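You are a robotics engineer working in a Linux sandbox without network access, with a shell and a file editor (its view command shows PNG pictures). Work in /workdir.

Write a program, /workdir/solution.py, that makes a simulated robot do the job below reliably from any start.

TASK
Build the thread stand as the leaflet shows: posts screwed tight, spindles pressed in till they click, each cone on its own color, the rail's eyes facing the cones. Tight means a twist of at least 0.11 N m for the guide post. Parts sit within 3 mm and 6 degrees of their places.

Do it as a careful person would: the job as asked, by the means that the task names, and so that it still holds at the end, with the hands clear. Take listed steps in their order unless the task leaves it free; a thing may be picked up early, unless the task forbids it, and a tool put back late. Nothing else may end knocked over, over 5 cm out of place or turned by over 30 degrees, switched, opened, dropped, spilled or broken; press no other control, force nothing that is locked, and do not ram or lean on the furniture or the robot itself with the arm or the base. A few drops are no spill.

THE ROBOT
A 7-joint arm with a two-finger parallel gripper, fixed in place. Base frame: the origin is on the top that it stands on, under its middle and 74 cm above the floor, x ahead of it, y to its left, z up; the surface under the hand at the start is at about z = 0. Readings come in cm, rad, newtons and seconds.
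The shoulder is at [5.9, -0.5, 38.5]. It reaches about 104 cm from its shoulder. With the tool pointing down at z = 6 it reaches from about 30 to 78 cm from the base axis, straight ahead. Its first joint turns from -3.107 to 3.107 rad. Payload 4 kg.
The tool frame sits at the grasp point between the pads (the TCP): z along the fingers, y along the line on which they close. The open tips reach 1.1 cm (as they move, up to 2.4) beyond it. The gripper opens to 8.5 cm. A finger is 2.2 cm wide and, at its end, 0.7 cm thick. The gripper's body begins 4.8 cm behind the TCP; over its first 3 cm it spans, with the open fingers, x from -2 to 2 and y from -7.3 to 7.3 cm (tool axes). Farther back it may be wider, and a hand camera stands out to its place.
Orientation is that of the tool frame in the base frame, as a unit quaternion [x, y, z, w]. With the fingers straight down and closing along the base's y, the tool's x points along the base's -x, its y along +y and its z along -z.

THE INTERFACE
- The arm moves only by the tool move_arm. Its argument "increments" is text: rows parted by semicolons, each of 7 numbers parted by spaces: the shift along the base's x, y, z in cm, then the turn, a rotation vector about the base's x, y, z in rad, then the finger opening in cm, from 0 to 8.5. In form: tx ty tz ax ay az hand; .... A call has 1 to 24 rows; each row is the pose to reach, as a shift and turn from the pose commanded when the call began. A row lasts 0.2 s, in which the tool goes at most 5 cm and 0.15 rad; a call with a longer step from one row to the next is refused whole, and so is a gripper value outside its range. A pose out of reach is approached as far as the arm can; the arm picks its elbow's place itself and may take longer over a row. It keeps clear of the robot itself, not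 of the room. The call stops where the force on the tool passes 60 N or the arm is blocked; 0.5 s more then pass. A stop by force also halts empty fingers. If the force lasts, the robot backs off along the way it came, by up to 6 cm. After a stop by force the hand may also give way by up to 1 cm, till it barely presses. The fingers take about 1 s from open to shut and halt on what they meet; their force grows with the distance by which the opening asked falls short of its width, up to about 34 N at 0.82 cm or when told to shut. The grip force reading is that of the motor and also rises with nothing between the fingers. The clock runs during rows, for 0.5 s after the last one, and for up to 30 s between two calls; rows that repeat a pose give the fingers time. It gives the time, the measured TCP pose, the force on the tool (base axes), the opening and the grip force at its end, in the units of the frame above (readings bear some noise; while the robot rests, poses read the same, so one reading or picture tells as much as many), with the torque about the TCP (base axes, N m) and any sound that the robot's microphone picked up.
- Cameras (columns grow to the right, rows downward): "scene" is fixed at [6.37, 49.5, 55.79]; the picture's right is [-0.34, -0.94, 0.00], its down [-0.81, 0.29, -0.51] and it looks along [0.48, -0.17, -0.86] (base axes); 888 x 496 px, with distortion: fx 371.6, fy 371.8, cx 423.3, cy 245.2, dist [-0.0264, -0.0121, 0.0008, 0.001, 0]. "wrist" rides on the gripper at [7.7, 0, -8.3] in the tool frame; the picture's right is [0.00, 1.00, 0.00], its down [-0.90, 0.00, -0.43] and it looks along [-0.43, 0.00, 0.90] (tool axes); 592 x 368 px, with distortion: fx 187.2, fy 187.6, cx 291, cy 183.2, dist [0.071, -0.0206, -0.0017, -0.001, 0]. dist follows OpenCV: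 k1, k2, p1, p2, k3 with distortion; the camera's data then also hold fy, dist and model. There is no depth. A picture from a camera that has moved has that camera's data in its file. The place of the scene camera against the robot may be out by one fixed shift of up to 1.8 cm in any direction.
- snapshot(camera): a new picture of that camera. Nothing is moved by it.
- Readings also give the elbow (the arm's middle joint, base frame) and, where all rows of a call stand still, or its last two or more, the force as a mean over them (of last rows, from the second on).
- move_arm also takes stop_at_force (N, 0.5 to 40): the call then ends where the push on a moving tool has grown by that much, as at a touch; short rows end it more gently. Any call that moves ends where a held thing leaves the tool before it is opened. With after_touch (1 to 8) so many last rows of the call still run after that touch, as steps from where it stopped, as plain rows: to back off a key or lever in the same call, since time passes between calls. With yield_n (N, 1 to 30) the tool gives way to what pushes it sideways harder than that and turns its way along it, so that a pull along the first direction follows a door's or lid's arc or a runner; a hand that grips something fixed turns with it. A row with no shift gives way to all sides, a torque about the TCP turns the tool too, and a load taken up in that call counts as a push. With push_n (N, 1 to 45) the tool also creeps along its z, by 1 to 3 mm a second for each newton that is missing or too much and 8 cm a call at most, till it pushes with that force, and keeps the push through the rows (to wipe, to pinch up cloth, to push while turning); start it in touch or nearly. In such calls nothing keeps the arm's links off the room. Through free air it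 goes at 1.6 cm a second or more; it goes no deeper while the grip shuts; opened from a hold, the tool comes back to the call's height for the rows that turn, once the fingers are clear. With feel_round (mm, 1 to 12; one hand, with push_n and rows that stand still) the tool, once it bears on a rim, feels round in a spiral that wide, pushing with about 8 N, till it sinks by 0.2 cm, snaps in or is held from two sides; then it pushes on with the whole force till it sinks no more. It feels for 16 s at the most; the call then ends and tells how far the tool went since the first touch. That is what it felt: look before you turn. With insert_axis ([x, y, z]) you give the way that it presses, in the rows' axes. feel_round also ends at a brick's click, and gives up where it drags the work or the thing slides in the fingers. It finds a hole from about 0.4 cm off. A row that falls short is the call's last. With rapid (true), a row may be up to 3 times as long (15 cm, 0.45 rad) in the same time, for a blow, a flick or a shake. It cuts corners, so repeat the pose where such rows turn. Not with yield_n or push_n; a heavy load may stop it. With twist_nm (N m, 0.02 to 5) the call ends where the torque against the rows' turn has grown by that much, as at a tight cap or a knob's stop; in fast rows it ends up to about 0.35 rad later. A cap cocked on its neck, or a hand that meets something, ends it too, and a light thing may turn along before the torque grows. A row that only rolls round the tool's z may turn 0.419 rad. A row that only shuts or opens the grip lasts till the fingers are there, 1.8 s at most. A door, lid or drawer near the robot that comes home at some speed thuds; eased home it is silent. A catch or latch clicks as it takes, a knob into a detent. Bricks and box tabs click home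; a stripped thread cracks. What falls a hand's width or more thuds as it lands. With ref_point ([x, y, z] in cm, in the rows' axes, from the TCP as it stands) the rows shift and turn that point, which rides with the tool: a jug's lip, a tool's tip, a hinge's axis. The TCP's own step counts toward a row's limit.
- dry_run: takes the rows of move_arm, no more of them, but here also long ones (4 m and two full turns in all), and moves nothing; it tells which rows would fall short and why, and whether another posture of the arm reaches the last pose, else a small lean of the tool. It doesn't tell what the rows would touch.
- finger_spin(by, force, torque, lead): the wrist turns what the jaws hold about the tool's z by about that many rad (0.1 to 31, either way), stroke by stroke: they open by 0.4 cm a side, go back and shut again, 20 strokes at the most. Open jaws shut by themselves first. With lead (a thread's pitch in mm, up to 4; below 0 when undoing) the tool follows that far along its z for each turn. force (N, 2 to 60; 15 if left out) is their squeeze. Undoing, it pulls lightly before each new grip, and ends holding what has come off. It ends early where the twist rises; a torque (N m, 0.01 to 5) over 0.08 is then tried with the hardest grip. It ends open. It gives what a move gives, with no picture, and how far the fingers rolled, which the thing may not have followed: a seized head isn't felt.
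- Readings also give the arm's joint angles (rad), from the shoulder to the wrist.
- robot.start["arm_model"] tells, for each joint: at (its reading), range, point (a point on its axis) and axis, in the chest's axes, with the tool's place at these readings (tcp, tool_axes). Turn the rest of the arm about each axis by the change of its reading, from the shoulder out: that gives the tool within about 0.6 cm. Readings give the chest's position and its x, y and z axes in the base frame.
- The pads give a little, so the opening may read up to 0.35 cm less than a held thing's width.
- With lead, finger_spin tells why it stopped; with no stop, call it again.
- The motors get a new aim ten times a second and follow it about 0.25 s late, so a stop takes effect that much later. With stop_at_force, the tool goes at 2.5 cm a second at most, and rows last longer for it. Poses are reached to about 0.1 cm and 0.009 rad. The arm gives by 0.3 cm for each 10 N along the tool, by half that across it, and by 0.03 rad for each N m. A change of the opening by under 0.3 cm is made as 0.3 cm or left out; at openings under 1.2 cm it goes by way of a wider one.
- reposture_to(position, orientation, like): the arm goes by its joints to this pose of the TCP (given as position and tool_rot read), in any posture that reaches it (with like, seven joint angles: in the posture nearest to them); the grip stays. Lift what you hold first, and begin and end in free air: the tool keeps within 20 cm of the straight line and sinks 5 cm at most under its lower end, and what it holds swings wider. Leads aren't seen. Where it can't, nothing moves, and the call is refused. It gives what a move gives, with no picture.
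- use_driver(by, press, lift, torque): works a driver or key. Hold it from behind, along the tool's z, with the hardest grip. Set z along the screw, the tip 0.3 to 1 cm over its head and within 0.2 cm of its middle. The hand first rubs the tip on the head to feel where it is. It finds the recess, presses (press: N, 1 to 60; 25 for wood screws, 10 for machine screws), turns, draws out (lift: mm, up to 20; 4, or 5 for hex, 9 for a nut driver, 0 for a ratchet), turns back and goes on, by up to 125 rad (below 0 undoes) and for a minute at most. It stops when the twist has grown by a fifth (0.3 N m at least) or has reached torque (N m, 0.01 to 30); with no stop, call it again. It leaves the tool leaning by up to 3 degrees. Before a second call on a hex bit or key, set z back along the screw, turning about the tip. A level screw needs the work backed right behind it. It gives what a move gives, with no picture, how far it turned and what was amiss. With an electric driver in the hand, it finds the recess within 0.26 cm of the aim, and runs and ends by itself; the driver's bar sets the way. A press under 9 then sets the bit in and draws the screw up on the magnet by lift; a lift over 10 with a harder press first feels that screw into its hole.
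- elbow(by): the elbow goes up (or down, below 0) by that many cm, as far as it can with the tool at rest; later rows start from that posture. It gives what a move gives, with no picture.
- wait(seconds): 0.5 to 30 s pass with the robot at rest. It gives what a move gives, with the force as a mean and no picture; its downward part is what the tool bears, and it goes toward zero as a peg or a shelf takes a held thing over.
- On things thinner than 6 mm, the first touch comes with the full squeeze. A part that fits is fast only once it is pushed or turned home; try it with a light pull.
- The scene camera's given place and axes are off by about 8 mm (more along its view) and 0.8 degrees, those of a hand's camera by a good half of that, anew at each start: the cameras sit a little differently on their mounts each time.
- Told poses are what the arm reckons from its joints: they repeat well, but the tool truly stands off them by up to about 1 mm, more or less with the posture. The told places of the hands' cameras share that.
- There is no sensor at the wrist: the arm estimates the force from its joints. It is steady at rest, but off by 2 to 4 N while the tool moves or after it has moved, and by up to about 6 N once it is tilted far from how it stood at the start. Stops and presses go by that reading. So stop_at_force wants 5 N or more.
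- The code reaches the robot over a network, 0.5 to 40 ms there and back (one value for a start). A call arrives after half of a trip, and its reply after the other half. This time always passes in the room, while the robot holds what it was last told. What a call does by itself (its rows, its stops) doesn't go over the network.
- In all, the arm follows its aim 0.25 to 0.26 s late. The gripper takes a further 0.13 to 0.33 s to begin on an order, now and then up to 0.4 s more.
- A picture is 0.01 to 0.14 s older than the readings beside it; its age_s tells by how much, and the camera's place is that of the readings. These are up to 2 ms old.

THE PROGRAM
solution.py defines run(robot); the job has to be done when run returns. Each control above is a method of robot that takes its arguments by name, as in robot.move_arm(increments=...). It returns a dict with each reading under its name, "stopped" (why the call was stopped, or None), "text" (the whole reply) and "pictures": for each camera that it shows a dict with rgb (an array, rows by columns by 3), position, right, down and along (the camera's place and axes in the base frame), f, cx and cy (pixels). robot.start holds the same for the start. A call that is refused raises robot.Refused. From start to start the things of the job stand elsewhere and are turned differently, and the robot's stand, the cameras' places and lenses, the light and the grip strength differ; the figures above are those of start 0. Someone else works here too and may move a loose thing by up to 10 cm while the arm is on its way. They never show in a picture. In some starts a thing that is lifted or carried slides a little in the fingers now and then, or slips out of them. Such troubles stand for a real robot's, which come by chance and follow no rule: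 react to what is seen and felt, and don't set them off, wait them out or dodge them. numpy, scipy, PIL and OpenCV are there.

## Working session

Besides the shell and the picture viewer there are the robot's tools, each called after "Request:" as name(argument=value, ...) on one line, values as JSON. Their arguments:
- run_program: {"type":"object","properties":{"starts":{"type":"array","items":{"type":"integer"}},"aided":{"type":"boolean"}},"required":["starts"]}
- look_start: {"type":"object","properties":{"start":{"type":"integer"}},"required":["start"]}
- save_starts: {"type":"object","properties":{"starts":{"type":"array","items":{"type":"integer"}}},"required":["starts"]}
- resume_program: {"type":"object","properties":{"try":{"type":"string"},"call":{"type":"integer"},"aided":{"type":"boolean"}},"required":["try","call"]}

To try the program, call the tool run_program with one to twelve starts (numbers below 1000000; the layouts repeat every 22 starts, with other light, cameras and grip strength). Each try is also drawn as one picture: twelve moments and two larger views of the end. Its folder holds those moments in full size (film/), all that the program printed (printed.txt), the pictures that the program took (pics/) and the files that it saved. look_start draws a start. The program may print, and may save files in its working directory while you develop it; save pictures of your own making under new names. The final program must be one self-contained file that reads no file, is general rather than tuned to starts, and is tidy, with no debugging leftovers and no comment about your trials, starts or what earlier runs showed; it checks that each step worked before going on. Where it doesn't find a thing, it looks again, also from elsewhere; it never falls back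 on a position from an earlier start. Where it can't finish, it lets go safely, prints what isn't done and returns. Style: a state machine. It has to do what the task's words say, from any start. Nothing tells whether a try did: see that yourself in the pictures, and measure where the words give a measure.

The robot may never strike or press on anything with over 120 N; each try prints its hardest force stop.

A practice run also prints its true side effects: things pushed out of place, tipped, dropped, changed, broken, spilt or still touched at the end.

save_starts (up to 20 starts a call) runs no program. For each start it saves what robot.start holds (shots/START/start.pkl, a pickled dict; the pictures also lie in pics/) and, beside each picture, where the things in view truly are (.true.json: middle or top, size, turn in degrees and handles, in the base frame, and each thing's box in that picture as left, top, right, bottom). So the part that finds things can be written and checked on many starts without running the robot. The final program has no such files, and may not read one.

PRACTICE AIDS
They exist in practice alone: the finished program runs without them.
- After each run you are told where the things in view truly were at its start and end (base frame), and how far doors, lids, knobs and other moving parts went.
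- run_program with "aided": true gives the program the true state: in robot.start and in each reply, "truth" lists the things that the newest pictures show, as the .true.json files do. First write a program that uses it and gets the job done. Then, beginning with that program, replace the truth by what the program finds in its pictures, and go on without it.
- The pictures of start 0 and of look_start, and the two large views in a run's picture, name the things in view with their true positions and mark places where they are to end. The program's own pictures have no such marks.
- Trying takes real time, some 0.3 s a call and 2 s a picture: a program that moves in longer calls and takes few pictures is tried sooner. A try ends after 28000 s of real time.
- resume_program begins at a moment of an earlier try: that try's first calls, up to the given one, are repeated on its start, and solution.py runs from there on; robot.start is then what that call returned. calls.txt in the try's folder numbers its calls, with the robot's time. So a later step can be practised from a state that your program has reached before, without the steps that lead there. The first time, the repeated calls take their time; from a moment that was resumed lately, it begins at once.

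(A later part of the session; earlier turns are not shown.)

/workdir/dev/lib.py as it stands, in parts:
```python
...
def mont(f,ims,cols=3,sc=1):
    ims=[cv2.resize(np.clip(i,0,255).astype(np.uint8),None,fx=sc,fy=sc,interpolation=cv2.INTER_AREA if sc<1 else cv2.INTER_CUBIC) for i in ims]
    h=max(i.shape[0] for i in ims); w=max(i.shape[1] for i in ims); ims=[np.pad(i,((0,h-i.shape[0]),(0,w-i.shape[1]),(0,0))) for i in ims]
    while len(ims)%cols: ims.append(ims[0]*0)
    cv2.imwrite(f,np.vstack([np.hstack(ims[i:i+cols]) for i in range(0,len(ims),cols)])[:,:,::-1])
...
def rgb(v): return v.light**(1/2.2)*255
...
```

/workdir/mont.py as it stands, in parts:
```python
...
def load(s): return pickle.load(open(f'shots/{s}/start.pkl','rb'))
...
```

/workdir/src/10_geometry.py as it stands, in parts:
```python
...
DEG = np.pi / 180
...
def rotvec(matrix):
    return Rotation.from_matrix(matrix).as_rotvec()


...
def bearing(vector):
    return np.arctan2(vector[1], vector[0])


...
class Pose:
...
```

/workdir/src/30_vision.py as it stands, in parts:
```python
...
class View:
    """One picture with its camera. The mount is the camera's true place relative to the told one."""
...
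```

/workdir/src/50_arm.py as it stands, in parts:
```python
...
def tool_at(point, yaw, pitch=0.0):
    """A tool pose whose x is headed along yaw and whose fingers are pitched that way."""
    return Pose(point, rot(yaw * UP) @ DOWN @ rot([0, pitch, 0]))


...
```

```bash
cd /workdir; cat src/70_job.py
```

```text
# ---------------------------------------------------------------- the job

MOST_TRIES = 12  # per seat
POST_TORQUE = 0.22  # N m, twice what counts as tight


class Job:
    """A state machine: each state is a method that returns the next one, or None at the end."""

    def __init__(self, robot):
        self.robot, self.scene = robot, Scene()
        self.arm = Arm(robot, self.scene)
        self.planner = Planner(self.arm)
        self.seats = seats_of(self.scene)
        self.seat = self.part = self.plan = None
        self.views = []
        self.setbacks = self.final_checks = 0

    def run(self):
        state = self.find_base
        while state:
            try:
                state = state()
            except (Setback, self.robot.Refused) as trouble:
                print(f"{state.__name__}: {trouble}")
                self.setbacks += 1
                state = self.recover if self.setbacks < 40 else self.finish if state != self.finish else None
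        missing = [seat.name for seat in self.seats if seat.part is None]
        print("Not done: " + "; ".join(missing) if missing else "The thread stand is built.")

    # -- getting to know the table

    def find_base(self):
        scene, arm = self.scene, self.arm
        fixed = View(self.robot.snapshot(camera="scene")["pictures"]["scene"], np.zeros(6))
        aim = fixed.pose.p - fixed.pose.axis * fixed.pose.p[2] / fixed.pose.axis[2]
        scene.base, alike = search_base([fixed], aim, 40)
        here, there = bearing(arm.tool.p - arm.shoulder), bearing(aim - arm.shoulder)
        targets = [at_height(arm.shoulder, 0) + 58 * heading(a) for a in (there, here, 2 * there - here)]
        for target in ([scene.base.p] if alike > 0.75 else []) + targets:
            self.views = [arm.look_at(target, 40, 0, 15 * DEG)]
            scene.base, alike = search_base(self.views, target, 35)
            if alike > 0.75:
                return self.survey
        raise Setback("the base is not to be seen")

    def survey(self):
        """Sees the whole mat from high up, and learns how the wrist camera sits."""
        scene, arm = self.scene, self.arm
        middle = scene.base([*BOARD_MIDDLE, 0])
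        sideways = heading(bearing(middle - arm.shoulder) + np.pi / 2)
        for offset, roll, pitch in ((-24, 0, 15), (-8, 90, 0), (8, -90, 0), (24, 0, 15), (34, 0, 25)):
            self.views.append(arm.look_at(middle + offset * sideways, 37, roll * DEG, pitch * DEG))
        scene.learn_colour(self.views)
        for view in self.views:
            scene.classify(view)
        scene.mount, scene.base, miss = calibrate(self.views, scene.base)
        scene.mat, alike = search_mat(self.views, middle)
        if miss > 0.5 or alike < 0.4:
            raise Setback("the pictures of the base and the mat do not agree")
        scene.bank = search_bank(self.views, scene.mat)
        self.find_parts(self.views)
        scene.holders = []
        scene.add_holder(scene.posts)
        scene.add_holder(scene.spindles)
        scene.surveyed = True
        return self.calibrate_closely

    def calibrate_closely(self):
        scene = self.scene
        close = [self.arm.look_at(scene.base.p, 20, roll * DEG, pitch * DEG)
                 for roll, pitch in ((-90, 0), (0, 12), (90, 0), (90, -24))]
        mount, base, miss = calibrate(self.views + close, scene.base)
        if miss > 0.35:
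            scene.surveyed = False
            raise Setback("the base has moved while it was measured")
        scene.mount, scene.base = mount, base
        for part in scene.others():
            scene.measure(part, self.views)
        return self.choose

    def find_parts(self, views):
        """Checks every loose part against the pictures, then looks for those not seen; tells whether all are."""
        scene = self.scene
        for part in scene.others():
            if not part.seat and any(scene.is_missing(part, view) for view in views):
                part.pose = None
        for part in scene.parts:
            if part.pose is None and not part.seat:
                scene.search(part, views)
        return all(part.pose for part in scene.parts)

    def search_table(self):
        """Looks the mat over from new places until every part is found again."""
        scene, arm = self.scene, self.arm
        for stations in (((0, 0, 0), (26, 0, 0), (-26, 0, 0)), ((-38, 0, 45), (-10, -8, -90), (14, -8, 90), (42, 0, -45)),
                         ((24, 10, 90), (0, 12, -90), (-24, 10, 90))):
            self.views = [arm.look_at(scene.mat([x, y, 0]), 37, roll * DEG, 12 * DEG * (roll == 0)) for x, y, roll in stations]
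            scene.track_base(self.views)
            if self.find_parts(self.views):
                break
        return self.choose

    # -- one part after another

    def choose(self):
        """Takes the next open seat and the part that is easiest to bring there."""
        self.seat = seat = next((seat for seat in self.seats if seat.part is None), None)
        if seat is None:
            return self.check_all
        seat.tries += 1
        if seat.tries > MOST_TRIES:
            return self.finish
        parts = [part for part in seat.parts if part.pose and not part.seat]
        if not parts:
            return self.search_table
        self.part = min(parts, key=lambda part: (not self.stands_in(part, seat), not part.upright,
                                                 np.linalg.norm(part.middle - self.scene.base([*seat.place, 0]))))
        return self.make_plan if self.part.upright else self.inspect

    def stands_in(self, part, seat):
        """Whether a post or spindle stands in its seat, fastened or not."""
        foot = self.scene.base.local(part.pose.p)
        return (seat.shape in (POST, SPINDLE) and part.upright and np.linalg.norm(foot[:2] - seat.place) < 0.5
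                and foot[2] < seat.entry)

    def inspect(self):
        """Measures the part closely from two sides."""
        scene, arm, part = self.scene, self.arm, self.part
        self.views = []
        for _ in range(2):
            self.views.append(arm.look_at(part.middle, 24, pitch=12 * DEG, unlike=self.views))
        scene.track_base(self.views)
        if scene.measure(part, self.views, rough=True) < 0.6 and not scene.search(part, self.views, part.middle, 18):
            return self.search_table
        return self.make_plan if self.find_parts(self.views) or self.seat.tries > 3 else self.search_table

    def make_plan(self):
        part, seat, planner = self.part, self.seat, self.planner
        if self.stands_in(part, seat):
            self.plan = planner.in_place(part)
        else:
            self.plan = (planner.to_seat(part, seat) or planner.to_free_spot(part, seat) or [None, None])[1]
        if self.plan is None:
            raise Setback(f"there is no way to grip the {part.name}")
        return self.approach

    def approach(self):
        """Goes over the part, and measures it once more from there."""
        scene, arm, part, plan = self.scene, self.arm, self.part, self.plan
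        hold = part.pose.inverse() @ plan.pick
        gates = [plan.pick.shifted(-back * plan.pick.axis) for back in np.arange(5, 12)]
        tips = np.array([part.distance(gate([0, 0, 2.4])) for gate in gates])
        gate = gates[np.argmax(np.minimum(tips, 3))]
        arm.travel(arm.line([arm.coordinates(gate)] * 2, 1)[0], plan.opening)
        view, before = arm.look(), part.pose
        if scene.measure(part, [view]) < FOUND or np.linalg.norm(part.middle - before(UP * part.shape.length / 2)) > 0.7:
            print(f"the {part.name} is not where it was")
            self.seat.tries += 1
            return self.inspect if self.seat.tries <= MOST_TRIES else self.finish
        if any(scene.is_missing(other, view) for other in scene.others(part) if not other.seat):
            print("another part is not where it was")
            if self.seat.tries < 4:
                return self.search_table
        if part.upright:
            part.pose = Pose(part.pose.p, swing(before.axis, part.pose.axis) @ before.R)
            plan.pick = plan.pick.shifted(part.pose(hold.p) - plan.pick.p)
            plan.grip = plan.pick.inverse() @ part.pose
            plan.grip = Pose(plan.grip.p * [1, 0, 1], swing(plan.grip.axis, plan.grip.axis * [1, 0, 1]) @ plan.grip.R)
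        else:
            plan.pick = part.pose @ hold
        return self.grip

    def grip(self):
        arm, part, plan = self.arm, self.part, self.plan
        back = (plan.pick.p - arm.tool.p) @ plan.pick.axis
        arm.go_straight(plan.pick.shifted(-min(back, 5) * plan.pick.axis))
        if arm.go_straight(plan.pick.shifted(-0.3 * plan.pick.axis), stop_at_force=10):
            raise Setback(f"the hand met something on its way to the {part.name}")
        arm.settle(plan.pick.p)
        arm.set_fingers(0)
        if abs(arm.width - plan.width) > 0.45:
            raise Setback(f"the fingers closed on {arm.width:.1f} cm, not on the {part.name}")
        arm.held, arm.held_width, arm.grip = part, arm.width, plan.grip
        part.pose = arm.tool @ arm.grip
        return self.carry if plan.goal else self.fasten

    def carry(self):
        """Lifts the part and brings it over its goal."""
        arm, plan, seat = self.arm, self.plan, self.seat
        arm.back_out(UP)
        rise = (seat.entry - seat.home if plan.seated else 0) + 1.8
        arm.travel((plan.goal @ arm.grip.inverse()).shifted(rise * UP))
        if not plan.seated:
            return self.put_down
        return self.mount_rail if seat.shape is RAIL else self.insert

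    def measure_in_hand(self):
        """Measures the base and the held part in one picture."""
        scene, arm = self.scene, self.arm
        view = arm.look()
        if scene.measure_held(arm.held, arm.tool, view) < 0.3:
            print(f"the {arm.held.name} is hard to make out in the fingers")
            arm.held.pose = arm.tool @ arm.grip
        arm.grip = arm.tool.inverse() @ arm.held.pose
        return view

    def put_down(self):
        """Sets the part on the mat, to grip it afresh."""
        arm, part = self.arm, self.part
        self.measure_in_hand()
        axis = self.plan.goal.axis
        arm.go_straight(Pose(arm.tool.p, swing(part.pose.axis, axis) @ arm.tool.R))
        arm.shift((self.plan.goal.p[2] - part.pose.p[2] - 0.3) * UP, step=0.25, stop_at_force=6)
        self.withdraw()
        return self.inspect

    def withdraw(self):
        self.arm.let_go(1.2)
        self.arm.back_out(-self.arm.tool.axis)

    def height(self):
        """Of the held part's lower end over the base's top."""
        return self.scene.base.local(self.part.pose.p)[2]

    def insert(self):
        """Lowers a round part into or onto its seat."""
        scene, arm, part, seat = self.scene, self.arm, self.part, self.seat
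        for attempt in range(4):
            before = scene.base
            if not scene.track_base([self.measure_in_hand()]):
                print("the base is hard to make out")
            if np.linalg.norm(scene.base([*seat.place, 0]) - before([*seat.place, 0])) > 1:
                print("the base has been moved")
                self.plan.goal = scene.base @ before.inverse() @ self.plan.goal
                return self.carry
            if angle_between(part.pose.axis, UP) > 0.02:
                upright = Pose(scene.base([*seat.place, self.height()]), swing(part.pose.axis, UP) @ part.pose.R)
                arm.go_straight(upright @ arm.grip.inverse())
            arm.settle(scene.base([*seat.place, seat.entry + 0.45]), arm.grip.p)
            if self.sink():
                return self.fasten if seat.shape in (POST, SPINDLE) else self.release
            arm.shift((seat.entry + 1.8 - self.height()) * UP)
        raise Setback(f"the {part.name} does not go into its seat")

    def sink(self):
        """Pushes the held part gently down to its seat, feeling for the way if it bears on a rim."""
        arm, seat = self.arm, self.seat
        home = seat.home + min(0.45 * (seat.entry - seat.home), 0.6)
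        for feel in (False, True):
            if feel:
                arm.shift(0.1 * UP)
                arm.follow([arm.tool] * 2, push_n=14, feel_round=3, insert_axis=[0, 0, -1])
            else:
                arm.shift((seat.home - 0.45 - self.height()) * UP, step=0.2, stop_at_force=12)
            if self.height() < home:
                return True
        return False

    def fasten(self):
        """Screws a post tight or presses a spindle home; either needs a grip from straight above."""
        arm, part, seat = self.arm, self.part, self.seat
        if tilt_of(arm.tool) > 4 * DEG or np.linalg.norm((arm.tool.p - part.pose.p)[:2]) > 0.35:
            self.withdraw()
            part.pose = Pose(self.scene.base([*seat.place, seat.home]))
            return self.make_plan
        return self.screw if seat.shape is POST else self.press

    def screw(self):
        arm, part = self.arm, self.part
        arm.shift(-0.3 * UP, step=0.1, stop_at_force=8)
        arm.shift(0.3 * UP)
        arm.held, start = None, arm.tool.p[2]
        for _ in range(4):
            reply = arm.note(self.robot.finger_spin(by=31, lead=1.0, torque=POST_TORQUE))
            arm.opening = arm.width
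            if reply["stopped"]:
                break
        part.pose = Pose(self.scene.base([*self.seat.place, 0]))
        if "torque asked" not in (reply["stopped"] or "") or start - arm.tool.p[2] < 0.15:
            raise Setback(f"the post has not come tight ({reply['stopped']})")
        return self.release

    def press(self):
        arm = self.arm
        for _ in range(7):
            arm.shift(-0.25 * UP, step=0.13)
            if arm.reply.get("heard"):
                arm.shift(arm.reply["contact_force"][2] * 0.03 * UP)
                return self.release
            if arm.reply["contact_force"][2] > 50:
                break
        raise Setback("the spindle has not clicked")

    def mount_rail(self):
        """Lowers the rail onto both pins at once."""
        scene, arm, rail, seat = self.scene, self.arm, self.part, self.seat
        for attempt in range(5):
            aside = 3.5 * scene.base.R[:, 1] * (1 if attempt % 2 else -1)
            arm.shift(aside)
            view = self.measure_in_hand()
            scene.track_base([view])
            for post in scene.posts:
                scene.measure(post, [view])
            first, second = sorted((post.pose(UP * POST.length) for post in scene.posts), key=lambda p: scene.base.local(p)[0])
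            goal = rail_at(at_height((first + second) / 2, scene.base.p[2] + seat.entry + 1.2), bearing(second - first) - np.pi / 2)
            goal = goal if goal.R[:, 1] @ rail.pose.R[:, 1] > 0 else turned_over(goal)
            middle = UP * RAIL.length / 2
            for _ in range(5):
                arm.go_straight(goal @ arm.grip.inverse())
                if abs(rotvec(goal.R @ rail.pose.R.T)[2]) < 0.003:
                    break
            arm.settle(goal(middle) - 0.8 * UP, arm.grip(middle))
            arm.shift(-2.1 * UP, step=0.15, stop_at_force=7)
            if rail.middle[2] - RAIL.half[1] < scene.base.p[2] + seat.home + 0.5:
                return self.release
            arm.shift(3 * UP)
        raise Setback("the rail does not go onto the pins")

    def release(self):
        arm, part, seat = self.arm, self.part, self.seat
        self.withdraw()
        seat.part, part.seat = part, seat
        if seat.shape is not RAIL:
            part.pose = Pose(self.scene.base([*seat.place, 0 if seat.shape is POST else seat.home]))
        return self.choose

    def check_all(self):
        return self.finish

    # -- when things go wrong

    def recover(self):
        """Puts down what is held, gets the hand clear, and takes stock."""
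        arm, scene = self.arm, self.scene
        if arm.held:
            arm.shift((scene.ground(arm.held.pose.p) - arm.held.pose.p[2]) * UP, step=0.3, stop_at_force=8)
        arm.let_go(1.5)
        arm.back_out(-arm.tool.axis)
        if not scene.surveyed:
            return self.find_base
        if self.part and self.part.pose and not self.part.seat:
            return self.inspect
        return self.search_table

    def finish(self):
        """Leaves the hand empty and well clear of everything."""
        arm = self.arm
        arm.back_out(UP)
        return None


def run(robot):
    Job(robot).run()
```

```bash
cd /workdir; ls runs; ls runs/015_start8 | head; cat dev/lib.py
```

```text
002_start1
004_start5
005_start5
006_start5
007_start5
008_start5
009_start5
010_start5
011_start5
012_start5
013_start5
014_start0
014_start1
014_start12
014_start15
014_start17
014_start18
014_start2
014_start23
014_start26
014_start31
014_start33
014_start8
015_start8
calls.txt
film
film.png
log.pkl
pics
printed.txt
solution.py
import sys,time,glob,pickle,json; sys.path.insert(0,'/workdir/dev')
for _f in sorted(glob.glob('/workdir/src/*.py')): exec(compile(open(_f).read(),_f,'exec'))
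np.set_printoptions(suppress=True,precision=3,linewidth=200)
PAL=dict(mat=(120,130,150),wood=(230,190,130),carpet=(170,140,150),white=(255,255,255),pink=(255,0,200),yellow=(255,255,0),blue=(0,0,255),teal=(0,220,200),black=(0,0,0),brown=(110,50,0),red=(255,0,0))
def seg(v):
    im=sum(v.shares[k].astype(np.float32)[...,None]*PAL[k] for k in PAL)+np.maximum(1-sum(v.shares[k].astype(np.float32) for k in PAL),0)[...,None]*[0,255,0]
    im[v.hand]=im[v.hand]*.5+[0,60,0]; return im
def mont(f,ims,cols=3,sc=1):
    ims=[cv2.resize(np.clip(i,0,255).astype(np.uint8),None,fx=sc,fy=sc,interpolation=cv2.INTER_AREA if sc<1 else cv2.INTER_CUBIC) for i in ims]
    h=max(i.shape[0] for i in ims); w=max(i.shape[1] for i in ims); ims=[np.pad(i,((0,h-i.shape[0]),(0,w-i.shape[1]),(0,0))) for i in ims]
    while len(ims)%cols: ims.append(ims[0]*0)
    cv2.imwrite(f,np.vstack([np.hstack(ims[i:i+cols]) for i in range(0,len(ims),cols)])[:,:,::-1])
def mkview(vv,mount=np.zeros(6)):
    l=vv['last']; return View(vv['pic'],mount,Pose(l['position'],Rotation.from_quat(l['tool_rot']).as_matrix()),l['grip_width'])
def truth_of(d):
    T={}
    for vv in d['views']+[d['start']]:
        for t in vv['truth']: T[t['name'],tuple(t['centre'])]=t
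    return list(T.values())
def rgb(v): return v.light**(1/2.2)*255
def overlay(v,shape,pose,sc=4,pad=14,cover=None,floor=-9):
    pts=shape.edges(pose.local(v.pose.p))[0]; px,ok=v.project(pose(pts))
    if ok.sum()<3: return np.zeros((8,8,3))
    lo=np.maximum(px[ok].min(0)-pad,0).astype(int); hi=(px[ok].max(0)+pad).astype(int)
    im=cv2.resize(rgb(v)[lo[1]:hi[1],lo[0]:hi[0]],None,fx=sc,fy=sc,interpolation=cv2.INTER_CUBIC).clip(0,255).astype(np.uint8)
    for q in px[ok]: cv2.circle(im,tuple(((q-lo+.5)*sc).astype(int)),1,(0,255,0),-1)
    for q in v.find_edges(shape,pose,v.hand if cover is None else cover,2,floor)[1]: cv2.circle(im,tuple(((q-lo+.5)*sc).astype(int)),1,(255,0,0),-1)
    return im
def load_scene(s):
    from d0 import DS
    cal=pickle.load(open('/workdir/dev/cal.pkl','rb')); d=DS[s]
    S=Scene(); S.mount=cal[s][0]; S.base=level(cal[s][1],cal[s][2]); vs=[mkview(v,S.mount) for v in d['views']]
    S.learn_colour(vs[:3]); [S.classify(v) for v in vs]
    S.mat,a=search_mat(vs[:4],S.base(np.r_[BOARD_MIDDLE,0])); S.bank=search_bank(vs,S.mat)
    return S,vs,truth_of(d)
```

```bash
cd /workdir; sed -n 1,150p runs/015_start8/printed.txt | cut -c1-200; head -5 runs/015_start8/calls.txt | cut -c1-200
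```

```text
== find_base #0 t=0  q=[-1.   1.6  0.7  1.2  2.4]
== survey #5 t=6  q=[-0.5  1.7  0.3  0.9 -0.2]
   search pink cone True at [ 8.49 71.71  6.01] err [ 0.09 -0.09  0.01] tilt 0.1/0
   search yellow cone True at [13.44 49.23  6.  ] err [ 0.04 -0.07 -0.  ] tilt 0.0/0
   search blue cone True at [27.93 79.61  6.11] err [0.03 0.21 0.11] tilt 0.0/0
   search rail True at [42.89 58.21  1.86] err [-0.01 -0.09 -0.14] tilt 89.9/0
   search guide post True at [54.   18.12  9.31] err [ 0.1  -0.08  0.01] tilt 0.3/0
   search guide post True at [60.31 24.55  9.3 ] err [ 0.11 -0.05 -0.  ] tilt 0.4/0
   search spindle True at [47.56 24.44  5.49] err [ 0.06 -0.06 -0.11] tilt 0.0/0
   search spindle True at [58.08 35.16  5.47] err [ 0.08 -0.04 -0.13] tilt 0.3/0
   search spindle True at [52.81 29.81  5.48] err [ 0.11 -0.09 -0.12] tilt 0.2/0
   search pincushion True at [32.11 70.68  3.43] err [ 0.11 -0.02  0.03] tilt 0.0/0
== calibrate_closely #26 t=26  q=[-0.6  1.9  0.5  0.5 -0.5]
   measure pink cone q=0.81 at [ 8.46 71.76  6.01] err [ 0.06 -0.04  0.01] tilt 0.0/0
   measure yellow cone q=0.83 at [13.42 49.26  6.03] err [ 0.02 -0.04  0.03] tilt 0.1/0
   measure blue cone q=0.76 at [27.95 79.66  6.11] err [0.05 0.26 0.11] tilt 0.0/0
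   measure rail q=0.94 at [42.88 58.23  1.89] err [-0.02 -0.07 -0.11] tilt 90.1/0
   measure guide post q=0.81 at [54.02 18.09  9.32] err [ 0.12 -0.11  0.02] tilt 0.2/0
   measure guide post q=0.82 at [60.34 24.57  9.31] err [ 0.14 -0.03  0.01] tilt 0.4/0
   measure spindle q=0.78 at [47.55 24.48  5.58] err [ 0.05 -0.02 -0.02] tilt 0.1/0
   measure spindle q=0.78 at [58.06 35.2   5.59] err [ 0.06 -0.   -0.01] tilt 0.3/0
   measure spindle q=0.73 at [52.81 29.84  5.6 ] err [ 0.11 -0.06  0.  ] tilt 0.2/0
   measure pincushion q=0.81 at [32.11 70.71  3.43] err [0.11 0.01 0.03] tilt 0.0/0
   base [ 0.03 -0.38  0.27 -0.52 -0.11 -0.35] [36.96 44.68  3.95] 135.55 [0.06 0.   0.05]
== choose #42 t=72  q=[-0.7  1.4  1.   1.3  0.7]
== make_plan #42 t=72 guide post q=[-0.7  1.4  1.   1.3  0.7]
   plan roll 39 tilt 0 hold [ 0.   0.  12.8] -> seated True [39.34 32.54  4.35] roll 31
== approach #42 t=72 guide post q=[-0.7  1.4  1.   1.3  0.7]
   measure guide post q=0.78 at [53.95 18.16  9.29] err [ 0.05 -0.04 -0.01] tilt 0.4/0
== grip #46 t=80 guide post q=[-0.6  1.5  0.5  1.   0.3]
   #48 move_a {'stop_at_force': 10} [54.05, 18.17, 14.41] F [1.0, 0.6, -0.2] w 3.59   
== carry #53 t=88 guide post q=[-0.5  1.6  0.6  0.8  0.2]
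== insert #56 t=93 guide post q=[-0.6  1.7  0.5  0.9  0.1]
   held q=0.75 slid [ 0.01  0.08 -0.06] [-0.03  0.25 -0.  ] at [39.46 32.48 14.98] err [ 0.06 -0.02  0.08] tilt 0.3/0
   base True [36.97 44.72  3.95] 135.53 [0.07 0.04 0.05]
== sink #58 t=94 guide post q=[-0.6  1.7  0.6  0.8  0. ]
   #59 move_a {'stop_at_force': 12} [39.26, 32.55, 17.12] F [-1.9, -4.3, 8.2] w 1.76   
   sunk True h=0.43 off [-0.05  0.07]
== fasten #59 t=96 guide post q=[-0.6  1.8  0.6  0.8  0. ]
== screw #59 t=96 guide post q=[-0.6  1.8  0.6  0.8  0. ]
   #60 move_a {'stop_at_force': 8} [39.26, 32.55, 17.12] F [-3.1, -5.7, 14.5] w 1.76   
   #61 move_a {} [39.26, 32.55, 17.12] F [-2.5, -5.0, 10.4] w 1.76   
   #62 finger {'by': 31, 'lead': 1.0, 'torque': 0.22} [39.31, 32.57, 16.9] F [-0.5, -2.2, 0.0] w 2.65   16.755
   #63 finger {'by': 31, 'lead': 1.0, 'torque': 0.22} [39.21, 32.54, 16.82] F [0.5, -0.5, -1.1] w 2.65 the twist at the wrist rose to the torque asked fo  8.5
== release #63 t=215 guide post q=[ 0.3  1.8 -0.3  0.7 -1.6]
== choose #65 t=218 guide post q=[ 0.4  1.7 -0.3  0.9 -1.6]
== make_plan #65 t=218 guide post q=[ 0.4  1.7 -0.3  0.9 -1.6]
   plan roll -39 tilt 0 hold [ 0.   0.  12.8] -> seated True [24.79 46.87  4.35] roll -38
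== approach #65 t=218 guide post q=[ 0.4  1.7 -0.3  0.9 -1.6]
   measure guide post q=0.77 at [60.15 24.66  9.3 ] err [-0.05  0.06 -0.  ] tilt 0.1/0
== grip #68 t=222 guide post q=[ 0.1  1.2 -0.1  1.2 -0.6]
   #70 move_a {'stop_at_force': 10} [60.11, 24.69, 14.39] F [1.0, -0.2, -0.2] w 3.82   
== carry #75 t=231 guide post q=[ 0.1  1.3 -0.1  1.  -0.6]
== insert #78 t=237 guide post q=[-0.1  1.6  0.1  0.9 -0.7]
   held q=0.65 slid [-0.49  0.03 -0.1 ] [-0.12 -2.25 -0.  ] at [24.64 46.78 15.02] err [-0.16 -0.12  0.12] tilt 2.4/0
   base True [36.93 44.68  3.95] 135.50 [0.02 0.01 0.05]
== sink #84 t=241 guide post q=[-0.1  1.6  0.1  0.8 -0.7]
   #85 move_a {'stop_at_force': 12} [24.83, 46.93, 17.92] F [1.4, -1.2, 0.5] w 1.76 stopped in row 7: the force on the tool changed by  
   #87 move_a {'push_n': 14, 'feel_round': 3, 'insert_axis': [0, 0, -1]} [24.67, 46.66, 17.84] F [0.6, 1.4, 8.0] w 1.76   
   sunk False h=1.19 off [-0.   -0.02]
   held q=0.76 slid [-0.13 -0.   -0.08] [ 0.13 -0.75  0.01] at [24.55 46.28 14.45] err [-0.15 -0.12  0.05] tilt 0.9/1
   base True [36.94 44.66  3.95] 135.50 [ 0.04 -0.01  0.05]
== sink #93 t=265 guide post q=[-0.1  1.6  0.1  0.8 -0.7]
   #94 move_a {'stop_at_force': 12} [24.9, 46.99, 17.83] F [0.8, -0.5, 0.1] w 1.76 stopped in row 7: the force on the tool changed by  
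   #96 move_a {'push_n': 14, 'feel_round': 3, 'insert_axis': [0, 0, -1]} [24.88, 46.84, 17.78] F [3.3, -0.1, 8.4] w 1.76   
   sunk False h=1.21 off [ 0.02 -0.11]
   held q=0.67 slid [ 0.04 -0.04 -0.56] [ 0.18 -3.13  0.01] at [25.06 46.73 14.9 ] err [0.26 0.13 0.6 ] tilt 4.1/0
   base True [36.94 44.67  3.95] 135.51 [ 0.03 -0.01  0.05]
   #102 move_a {} [24.14, 46.47, 17.79] F [1.2, -0.5, 8.5] w 1.76   
   #103 move_a {} [24.14, 46.48, 17.79] F [1.1, -0.8, 10.2] w 1.76   
== sink #103 t=290 guide post q=[-0.   1.7  0.1  0.7 -0.8]
   #104 move_a {'stop_at_force': 12} [24.31, 46.62, 17.77] F [0.7, -0.6, 0.2] w 1.76 stopped in row 6: the force on the tool changed by  
   #106 move_a {'push_n': 14, 'feel_round': 3, 'insert_axis': [0, 0, -1]} [24.12, 46.73, 17.69] F [1.8, -1.9, 8.3] w 1.76   
   sunk False h=1.71 off [ 0.04 -0.31]
   held q=0.69 slid [-0.56  0.01  0.14] [-0.11 -2.51 -0.02] at [24.48 46.97 14.25] err [0.18 0.07 0.55] tilt 2.1/1
   base True [36.94 44.67  3.95] 135.49 [0.03 0.   0.05]
   #113 move_a {} [24.14, 46.6, 17.89] F [1.2, -1.6, 7.1] w 1.76   
== sink #113 t=314 guide post q=[ 0.   1.7  0.2  0.6 -0.9]
   #114 move_a {'stop_at_force': 12} [24.36, 46.79, 17.88] F [0.1, -0.4, 0.7] w 1.76 stopped in row 6: the force on the tool changed by  
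   #116 move_a {'push_n': 14, 'feel_round': 3, 'insert_axis': [0, 0, -1]} [24.29, 46.65, 17.02] F [-0.6, -0.2, -0.2] w 1.76 stopped in row 2: it sank and bears again, or is h  
   sunk False h=0.86 off [-0.   -0.33]
   #117 move_a {} [24.31, 46.58, 19.04] F [1.9, -0.9, -13.8] w 1.76   
insert: the guide post does not go into its seat
== recover #117 t=330 guide post q=[ 0.   1.7  0.1  0.7 -0.8]
   #118 move_a {'stop_at_force': 8} [23.99, 46.83, 18.59] F [0.0, 1.2, -12.6] w 1.76 stopped in row 5: the force on the tool changed by  
== inspect #120 t=335 guide post q=[ 0.   1.7  0.1  0.8 -0.9]
   base True [35.55 44.75  3.95] 137.14 [ 0.03 -0.04  0.05]
   measure guide post q=0.85 at [23.26 46.54 11.93] err [ 0.06 -0.06 -0.37] tilt 0.0/0
== make_plan #129 t=341 guide post q=[ 0.   1.7  0.7  1.1 -2.2]
   plan roll -55 tilt 0 hold [ 0.   0.  12.8] None
== approach #129 t=341 guide post q=[ 0.   1.7  0.7  1.1 -2.2]
   measure guide post q=0.79 at [22.92 46.45 11.91] err [-0.28 -0.15 -0.39] tilt 0.4/0
== grip #133 t=346 guide post q=[-0.3  1.5  0.2  1.  -1.1]
   #135 move_a {'stop_at_force': 10} [22.94, 46.46, 16.98] F [0.9, 0.7, 0.4] w 3.63   
== fasten #140 t=355 guide post q=[-0.3  1.7  0.3  0.8 -1.2]
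== screw #140 t=355 guide post q=[-0.3  1.7  0.3  0.8 -1.2]
   #141 move_a {'stop_at_force': 8} [22.82, 46.48, 16.66] F [-1.0, -1.3, 5.5] w 1.79   
   #143 finger {'by': 31, 'lead': 1.0, 'torque': 0.22} [23.26, 46.59, 16.54] F [-0.1, -0.5, 0.3] w 2.65   15.184
   #144 finger {'by': 31, 'lead': 1.0, 'torque': 0.22} [23.26, 46.55, 16.34] F [-0.2, -0.3, -1.2] w 2.65 the twist at the wrist rose to the torque asked fo  9.652
== release #144 t=481 guide post q=[ 0.   1.6 -0.   0.8 -1. ]
== choose #146 t=484 guide post q=[ 0.   1.6 -0.   0.9 -1. ]
== make_plan #146 t=484 spindle q=[ 0.   1.6 -0.   0.9 -1. ]
   plan roll -18 tilt 0 hold [0.   0.   5.95] -> seated True [41.56 39.17  2.75] roll -18
== approach #146 t=484 spindle q=[ 0.   1.6 -0.   0.9 -1. ]
   measure spindle q=0.81 at [52.77 29.84  5.55] err [ 0.07 -0.06 -0.05] tilt 0.0/0
== grip #150 t=489 spindle q=[ 0.   1.4 -0.   0.9 -0.3]
   #152 move_a {'stop_at_force': 10} [52.79, 29.87, 7.74] F [0.2, 0.2, 0.0] w 2.85   
== carry #157 t=497 spindle q=[ 0.   1.5 -0.   0.7 -0.3]
== insert #160 t=500 spindle q=[-0.   1.6  0.   0.7 -0.3]
   held q=0.73 slid [0.01 0.03 0.02] [ 0.04 -0.6   0.  ] at [41.65 39.16  9.93] err [ 0.05 -0.04  0.03] tilt 0.3/0
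   base True [35.52 44.76  3.95] 137.08 [ 0.   -0.02  0.05]
== sink #162 t=502 spindle q=[-0.   1.6  0.   0.7 -0.3]
   #163 move_a {'stop_at_force': 12} [41.49, 39.16, 9.73] F [-0.5, -0.9, -0.1] w 1.01 stopped in row 7: the force on the tool changed by  
   #165 move_a {'push_n': 14, 'feel_round': 3, 'insert_axis': [0, 0, -1]} [41.23, 38.84, 8.73] F [0.1, 0.4, 1.5] w 1.01 stopped in row 2: it sank and bears again, or is h  
   sunk True h=-1.17 off [-0.02  0.13]
== fasten #165 t=514 spindle q=[-0.   1.6  0.   0.6 -0.3]
== press #165 t=514 spindle q=[-0.   1.6  0.   0.6 -0.3]
   #167 move_a {} [41.25, 38.86, 8.7] F [-1.5, -1.5, 9.4] w 1.01   
   #168 move_a {} [41.29, 38.88, 8.72] F [-2.6, -2.9, 15.1] w 1.01   
   #169 move_a {} [41.3, 38.88, 8.71] F [-2.4, -3.0, 18.0] w 1.01   
   #170 move_a {} [41.36, 38.92, 8.68] F [-3.1, -4.0, 21.2] w 1.01   
   #171 move_a {} [41.32, 38.97, 8.59] F [-2.6, -4.7, 25.5] w 1.01  snap 
   #172 move_a {} [41.32, 38.96, 8.59] F [1.0, -1.3, 11.8] w 1.01   
== release #172 t=520 spindle q=[-0.   1.6  0.1  0.6 -0.4]
== choose #174 t=524 spindle q=[-0.   1.6  0.   0.7 -0.3]
== make_plan #174 t=524 spindle q=[-0.   1.6  0.   0.7 -0.3]
   plan roll -15 tilt 0 hold [0.   0.   5.95] -> seated True [35.52 44.76  2.75] roll -12
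== approach #174 t=524 spindle q=[-0.   1.6  0.   0.7 -0.3]
   measure spindle q=0.84 at [47.52 24.51  5.55] err [ 0.02  0.01 -0.05] tilt 0.1/0
== grip #178 t=527 spindle q=[ 0.   1.7 -0.   0.7 -0.3]
   #180 move_a {'stop_at_force': 10} [47.56, 24.48, 7.66] F [0.3, 0.5, -0.6] w 2.85   
== carry #185 t=535 spindle q=[ 0.   1.7 -0.   0.5 -0.3]
== insert #188 t=540 spindle q=[-0.1  1.5  0.1  0.7 -0.3]
   held q=0.77 slid [-0.08  0.06 -0.04] [-0.11 -1.17 -0.  ] at [35.58 44.8   9.89] err [ 0.08 -0.    0.09] tilt 0.9/1
   base True [35.5  44.68  3.95] 136.88 [0.08 0.01 0.05]
== sink #193 t=544 spindle q=[-0.1  1.5  0.1  0.7 -0.3]
   #194 move_a {'stop_at_force': 12} [35.48, 44.74, 9.75] F [-1.7, 1.8, -0.4] w 1.01 stopped in row 8: the force on the tool changed by  
   #196 move_a {'push_n': 14, 'feel_round': 3, 'insert_axis': [0, 0, -1]} [35.54, 44.76, 8.73] F [0.4, -0.5, -0.6] w 1.01 stopped in row 2: it sank and bears again, or is h  
   sunk True h=-1.12 off [-0.03  0.04]
== fasten #196 t=550 spindle q=[-0.1  1.5  0.1  0.7 -0.3]
== press #196 t=550 spindle q=[-0.1  1.5  0.1  0.7 -0.3]
   #198 move_a {} [35.55, 44.79, 8.72] F [-1.5, -3.2, 8.7] w 1.01   
   #199 move_a {} [35.55, 44.8, 8.71] F [-2.1, -4.5, 12.4] w 1.01   
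   #200 move_a {} [35.55, 44.81, 8.71] F [-3.1, -6.1, 18.0] w 1.01   
   #201 move_a {} [35.51, 44.78, 8.62] F [-4.1, -6.4, 20.6] w 1.01  snap 
   #202 move_a {} [35.51, 44.78, 8.62] F [-1.4, -2.3, 9.7] w 1.01   
== release #202 t=555 spindle q=[-0.1  1.5  0.1  0.7 -0.3]
== choose #204 t=559 spindle q=[-0.1  1.5  0.1  0.8 -0.3]
== make_plan #204 t=559 spindle q=[-0.1  1.5  0.1  0.8 -0.3]
   plan roll -19 tilt 0 hold [0.   0.   5.95] -> seated True [29.52 50.28  2.75] roll -20
1 0.1 s snapshot
2 0.5 s dry_run
3 0.5 s dry_run
4 5.8 s move_arm
5 5.8 s snapshot
```

View /workdir/start0/pics/000_scene.png

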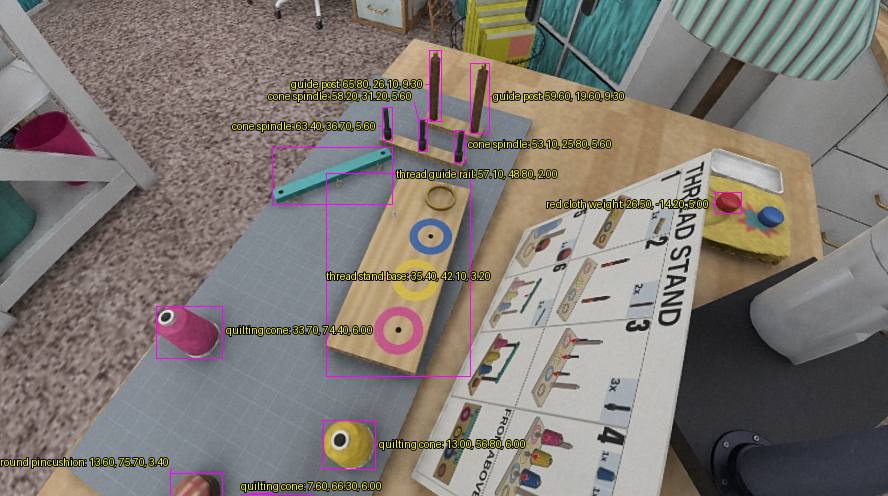

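```bash
cd /workdir; ls -la --time-style=full-iso runs/015_start8/pics | head -20; ls runs/015_start8/pics | wc -l; awk '{print $4}' runs/015_start8/calls.txt | sort | uniq -c; for d in runs/0*; do echo $d $(wc -l < $d/calls.txt) $(tail -1 $d/calls.txt | cut -c1-30) $(stat -c %y $d/calls.txt | cut -c1-19) $(grep -h "^real" $d/printed.txt); done
```

```text
total 46648
drwxr-xr-x 2 agent agent  12288 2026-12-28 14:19:29.767475479 +0000 .
drwxr-xr-x 4 agent agent   4096 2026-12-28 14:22:54.388251155 +0000 ..
-rw-r--r-- 1 agent agent    272 1970-01-01 00:00:00.000000000 +0000 000_scene.json
-rw-r--r-- 1 agent agent 742425 1970-01-01 00:00:00.000000000 +0000 000_scene.png
-rw-r--r-- 1 agent agent    270 1970-01-01 00:00:00.000000000 +0000 000_wrist.json
-rw-r--r-- 1 agent agent 324735 1970-01-01 00:00:00.000000000 +0000 000_wrist.png
-rw-r--r-- 1 agent agent    272 1970-01-01 00:00:00.000000000 +0000 001_scene.json
-rw-r--r-- 1 agent agent 742406 1970-01-01 00:00:00.000000000 +0000 001_scene.png
-rw-r--r-- 1 agent agent    276 1970-01-01 00:00:00.000000000 +0000 006_wrist.json
-rw-r--r-- 1 agent agent 326945 1970-01-01 00:00:00.000000000 +0000 006_wrist.png
-rw-r--r-- 1 agent agent    277 1970-01-01 00:00:00.000000000 +0000 010_wrist.json
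-rw-r--r-- 1 agent agent 322004 1970-01-01 00:00:00.000000000 +0000 010_wrist.png
-rw-r--r-- 1 agent agent    272 1970-01-01 00:00:00.000000000 +0000 015_wrist.json
-rw-r--r-- 1 agent agent 339581 1970-01-01 00:00:00.000000000 +0000 015_wrist.png
-rw-r--r-- 1 agent agent    274 1970-01-01 00:00:00.000000000 +0000 021_wrist.json
-rw-r--r-- 1 agent agent 353334 1970-01-01 00:00:00.000000000 +0000 021_wrist.png
-rw-r--r-- 1 agent agent    276 1970-01-01 00:00:00.000000000 +0000 026_wrist.json
-rw-r--r-- 1 agent agent 336601 1970-01-01 00:00:00.000000000 +0000 026_wrist.png
-rw-r--r-- 1 agent agent    275 1970-01-01 00:00:00.000000000 +0000 030_wrist.json
286
    225 dry_run
      4 finger_spin
    929 move_arm
    141 snapshot
runs/002_start1
runs/004_start5 13 13 15.6 s snapshot 1970-01-01 00:00:00
runs/005_start5 32 32 34.3 s snapshot 1970-01-01 00:00:00
runs/006_start5 27 27 46.4 s snapshot 1970-01-01 00:00:00
runs/007_start5 45 45 55.8 s wait 1970-01-01 00:00:00
runs/008_start5 27 27 150.5 s snapshot 1970-01-01 00:00:00
runs/009_start5 77 77 247.0 s move_arm 1970-01-01 00:00:00
runs/010_start5 86 86 231.5 s move_arm 1970-01-01 00:00:00
runs/011_start5 83 83 372.8 s snapshot 1970-01-01 00:00:00
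runs/012_start5 150 150 337.4 s move_arm 1970-01-01 00:00:00
runs/013_start5 94 94 348.6 s snapshot 1970-01-01 00:00:00
runs/014_start0 26 26 33.2 s snapshot 1970-01-01 00:00:00
runs/014_start1 26 26 34.2 s snapshot 1970-01-01 00:00:00
runs/014_start12 26 26 33.4 s snapshot 1970-01-01 00:00:00
runs/014_start15 26 26 33.5 s snapshot 1970-01-01 00:00:00
runs/014_start17 26 26 34.2 s snapshot 1970-01-01 00:00:00
runs/014_start18 26 26 33.5 s snapshot 1970-01-01 00:00:00
runs/014_start2 26 26 34.1 s snapshot 1970-01-01 00:00:00
runs/014_start23 26 26 33.4 s snapshot 1970-01-01 00:00:00
runs/014_start26 25 25 32.7 s snapshot 1970-01-01 00:00:00
runs/014_start31 26 26 33.7 s snapshot 1970-01-01 00:00:00
runs/014_start33 26 26 34.0 s snapshot 1970-01-01 00:00:00
runs/014_start8 26 26 32.8 s snapshot 1970-01-01 00:00:00
runs/015_start8 1299 1299 1761.4 s move_arm 1970-01-01 00:00:00 real 9021s cpu 123s calls 1299bash: runs/002_start1/calls.txt: No such file or directory
tail: cannot open 'runs/002_start1/calls.txt' for reading: No such file or directory
stat: cannot statx 'runs/002_start1/calls.txt': No such file or directory
grep: runs/002_start1/printed.txt: No such file or directory
```

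```bash
cd /workdir; sed -n 150,200p runs/015_start8/printed.txt | cut -c1-180; tail -12 runs/015_start8/printed.txt | cut -c1-200
```

```text
   plan roll -19 tilt 0 hold [0.   0.   5.95] -> seated True [29.52 50.28  2.75] roll -20
== approach #204 t=559 spindle q=[-0.1  1.5  0.1  0.8 -0.3]
   measure spindle q=0.85 at [58.02 35.18  5.55] err [ 0.02 -0.02 -0.05] tilt 0.1/0
== grip #208 t=563 spindle q=[ 0.   1.1  0.   1.1 -0.3]
   #210 move_a {'stop_at_force': 10} [57.99, 35.06, 7.67] F [0.6, 0.2, 0.7] w 2.85   
== carry #215 t=571 spindle q=[-0.   1.1  0.   0.9 -0.3]
== insert #218 t=577 spindle q=[-0.1  1.4  0.1  0.8 -0.4]
   held q=0.88 slid [-0.04  0.05 -0.09] [-0.04 -0.61 -0.  ] at [29.52 50.29  9.95] err [ 0.02 -0.01  0.05] tilt 0.6/0
   base True [35.52 44.67  3.95] 136.92 [ 0.1  -0.    0.05]
== sink #223 t=580 spindle q=[-0.1  1.4  0.1  0.8 -0.4]
   #224 move_a {'stop_at_force': 12} [29.53, 50.29, 9.65] F [0.0, -0.2, -0.9] w 1.01 stopped in row 8: the force on the tool changed by  
   #226 move_a {'push_n': 14, 'feel_round': 3, 'insert_axis': [0, 0, -1]} [29.45, 50.31, 8.48] F [0.3, 0.9, 0.5] w 1.01 stopped in row 2: it sank and bears again, or is h snap 
   sunk True h=-1.32 off [0.03 0.1 ]
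== fasten #226 t=588 spindle q=[-0.1  1.4  0.1  0.7 -0.4]
== press #226 t=588 spindle q=[-0.1  1.4  0.1  0.7 -0.4]
   #228 move_a {} [29.45, 50.31, 8.47] F [-1.0, -2.5, 9.3] w 1.01   
   #229 move_a {} [29.45, 50.31, 8.47] F [-1.7, -3.9, 13.0] w 1.01   
   #230 move_a {} [29.45, 50.32, 8.47] F [-2.5, -5.9, 18.3] w 1.01   
   #231 move_a {} [29.45, 50.32, 8.47] F [-3.0, -7.3, 22.0] w 1.01   
   #232 move_a {} [29.45, 50.32, 8.47] F [-3.8, -9.2, 27.4] w 1.01   
   #233 move_a {} [29.45, 50.33, 8.47] F [-4.4, -10.5, 31.0] w 1.01   
press: the spindle has not clicked
== recover #233 t=594 spindle q=[-0.1  1.4  0.1  0.8 -0.4]
   #234 move_a {'stop_at_force': 8} [29.45, 50.32, 8.47] F [-1.1, -2.8, 9.3] w 1.01   
== inspect #236 t=599 spindle q=[-0.1  1.4  0.1  0.9 -0.4]
   base True [35.53 44.7   3.95] 136.89 [0.11 0.03 0.05]
   measure spindle q=0.77 at [29.54 50.31  6.77] err [ 0.04  0.01 -0.03] tilt 0.3/0
== make_plan #245 t=607 spindle q=[-1.1  2.3  1.9  1.3 -2.4]
   plan roll -35 tilt 0 hold [0.   0.   5.95] None
== approach #245 t=607 spindle q=[-1.1  2.3  1.9  1.3 -2.4]
   measure spindle q=0.82 at [29.51 50.29  6.75] err [ 0.01 -0.01 -0.05] tilt 0.2/0
== grip #249 t=614 spindle q=[-1.2  1.4  1.1  1.3 -1.3]
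   #251 move_a {'stop_at_force': 10} [29.53, 50.25, 8.81] F [-0.3, -0.2, -0.4] w 2.81   
== fasten #253 t=620 spindle q=[-1.1  1.4  1.2  1.2 -1.4]
== press #253 t=620 spindle q=[-1.1  1.4  1.2  1.2 -1.4]
   #255 move_a {} [29.52, 50.31, 8.59] F [-0.7, -4.0, 9.7] w 1.01   
   #256 move_a {} [29.51, 50.33, 8.58] F [-1.5, -5.9, 15.2] w 1.01   
   #257 move_a {} [29.51, 50.33, 8.58] F [-1.9, -7.3, 18.7] w 1.01   
   #258 move_a {} [29.5, 50.33, 8.58] F [-2.7, -9.3, 24.1] w 1.01   
   #259 move_a {} [29.5, 50.33, 8.58] F [-3.1, -10.6, 27.6] w 1.01   
   #260 move_a {} [29.52, 50.35, 8.5] F [-3.5, -9.9, 31.1] w 1.01   
press: the spindle has not clicked
== recover #260 t=626 spindle q=[-1.1  1.4  1.2  1.2 -1.4]
   #261 move_a {'stop_at_force': 8} [29.52, 50.34, 8.5] F [-1.1, -1.2, 6.3] w 1.01   
== inspect #263 t=631 spindle q=[-1.2  1.4  1.1  1.3 -1.4]
   base True [35.54 44.68  3.95] 136.88 [0.12 0.01 0.05]
   measure spindle q=0.74 at [29.54 50.29  6.77] err [ 0.04 -0.01 -0.03] tilt 0.4/0
== make_plan #272 t=636 spindle q=[-0.9  2.   1.6  1.3 -2.5]
   plan roll -50 tilt 0 hold [0.   0.   5.95] None
== approach #272 t=636 spindle q=[-0.9  2.   1.6  1.3 -2.5]
   measure spindle q=0.78 at [29.52 50.31  6.75] err [ 0.02  0.01 -0.05] tilt 0.0/0
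== press #1291 t=1753 spindle q=[-0.2  1.4  0.3  0.7 -1.1]
   #1293 move_a {} [29.64, 50.62, 8.61] F [-0.2, -3.4, 9.4] w 1.01   
   #1294 move_a {} [29.64, 50.62, 8.61] F [-1.2, -5.4, 14.9] w 1.01   
   #1295 move_a {} [29.64, 50.62, 8.6] F [-1.7, -6.7, 18.4] w 1.01   
   #1296 move_a {} [29.64, 50.62, 8.6] F [-2.5, -8.7, 23.7] w 1.01   
   #1297 move_a {} [29.64, 50.63, 8.6] F [-3.1, -10.0, 27.2] w 1.01   
   #1298 move_a {} [29.64, 50.63, 8.6] F [-4.0, -12.0, 32.5] w 1.01   
press: the spindle has not clicked
== finish #1298 t=1759 spindle q=[-0.2  1.4  0.2  0.8 -1.1]
   #1299 move_a {} [29.55, 50.6, 13.65] F [1.2, 0.6, -17.3] w 1.01   
Not done: a spindle pressed into the blue ring; the pink cone on its spindle; the yellow cone on its spindle; the blue cone on its spindle; the pincushion in the brass ring; the rail on the posts' pin
real 9021s cpu 123s calls 1299
```

```bash
cd /workdir; ls -ld --time-style=full-iso runs/* | awk '{print $7,$9}'; cat runs/014_start0/printed.txt | tail -3; nproc; free -g
```

```text
09:08:15.531561148 runs/002_start1
09:17:03.079580429 runs/004_start5
09:20:30.111587996 runs/005_start5
09:27:11.723602675 runs/006_start5
09:35:53.659621751 runs/007_start5
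09:49:50.591652340 runs/008_start5
10:11:58.479700873 runs/009_start5
10:20:35.543719772 runs/010_start5
10:39:30.251761244 runs/011_start5
10:54:13.107793512 runs/012_start5
11:10:47.491829856 runs/013_start5
11:15:21.631839876 runs/014_start0
11:14:56.155838944 runs/014_start1
11:14:51.907838789 runs/014_start12
11:16:06.487841515 runs/014_start15
11:16:04.555841444 runs/014_start17
11:16:06.147841503 runs/014_start18
11:15:26.179840042 runs/014_start2
11:14:54.579838887 runs/014_start23
11:16:06.347841510 runs/014_start26
11:15:21.799839882 runs/014_start31
11:15:22.023839890 runs/014_start33
11:14:47.435838626 runs/014_start8
14:22:54.388251155 runs/015_start8
2
               total        used        free      shared  buff/cache   available
Mem:               3           0           3           0           0           3
Swap:              0           0           0
```

```bash
cd /workdir; cat >> dev/lib.py <<'EOF'
def load_log(run):
    L=pickle.load(open(f'/workdir/runs/{run}/log.pkl','rb')); return L
def pose_of(r): return Pose(r['position'],Rotation.from_quat(r['tool_rot']).as_matrix())
def log_view(L,n,mount,cam='wrist'):
    p=dict(L[n][2]['pictures'][cam]); p['rgb']=cv2.imdecode(p['rgb'],1)
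    k=n
    while not (isinstance(L[k][2],dict) and 'position' in L[k][2]): k-=1
    return View(p,mount,pose_of(L[k][2]),L[k][2]['grip_width']) if cam=='wrist' else View(p,np.zeros(6))
EOF
cat > /tmp/a1.py <<'EOF'
exec(open('/workdir/dev/lib.py').read())
L=load_log('015_start8')
snaps=[i for i,l in enumerate(L) if l[0]=='snapshot']; print(snaps[:45])
mount=np.array([0.03,-0.38,0.27,-0.0052,-0.0011,-0.0035])
ims=[]
for n in (57,79,89,98,108,161):
    v=log_view(L,n,mount); ims.append(rgb(v)[110:368,180:410])
    print(n,[ (t['name'],t['centre'],t.get('tilt')) for t in L[n][2]['truth'] if 'post' in t['name']], v.tool.p, rotvec(v.tool.R@tool_at([0,0,0],bearing(v.tool.R[:,0])).R.T)/DEG)
mont('v/a.png',ims,3,2.4)
print(L[57][2]['truth'][0])
EOF
OMP_NUM_THREADS=1 python3 /tmp/a1.py
```

```text
[1, 5, 9, 13, 18, 22, 26, 30, 34, 38, 42, 46, 57, 68, 79, 89, 98, 108, 125, 129, 133, 150, 161, 178, 189, 208, 219, 241, 245, 249, 268, 272, 276, 298, 302, 306, 325, 329, 333, 352, 356, 360, 381, 385, 389]
57 [('guide post', [60.2, 24.6, 9.3], 0), ('guide post', [39.4, 32.5, 14.9], 0)] [39.38 32.53 19.72] [ 0.37  -0.294 -0.001]
79 [('guide post', [24.8, 46.9, 14.9], 0), ('guide post', [39.2, 32.5, 11.9], 0)] [24.8  46.88 19.72] [-0.119  0.443 -0.   ]
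89 [('guide post', [24.7, 46.4, 14.4], 1), ('guide post', [39.2, 32.5, 11.9], 0)] [24.55 46.33 19.08] [ 0.777 -1.571 -0.002]
98 [('guide post', [24.8, 46.6, 14.3], 0), ('guide post', [39.2, 32.5, 11.9], 0)] [24.69 46.52 18.98] [ 0.968 -1.402  0.002]
108 [('guide post', [24.3, 46.9, 13.7], 1), ('guide post', [39.2, 32.5, 11.9], 0)] [24.   46.7  18.49] [ 3.081 -5.352  0.001]
161 [('guide post', [23.2, 46.6, 11.9], 0), ('guide post', [38.2, 32.7, 11.9], 0)] [41.58 39.16 11.75] [ 0.23  -0.413 -0.   ]
{'name': 'thread stand base', 'centre': [32.8, 45.2, 3.2], 'size': [33.0, 13.0, 3.8], 'yaw': 136.0, 'tilt': 0, 'foot_top_z': [1.3, 5.1]}
```

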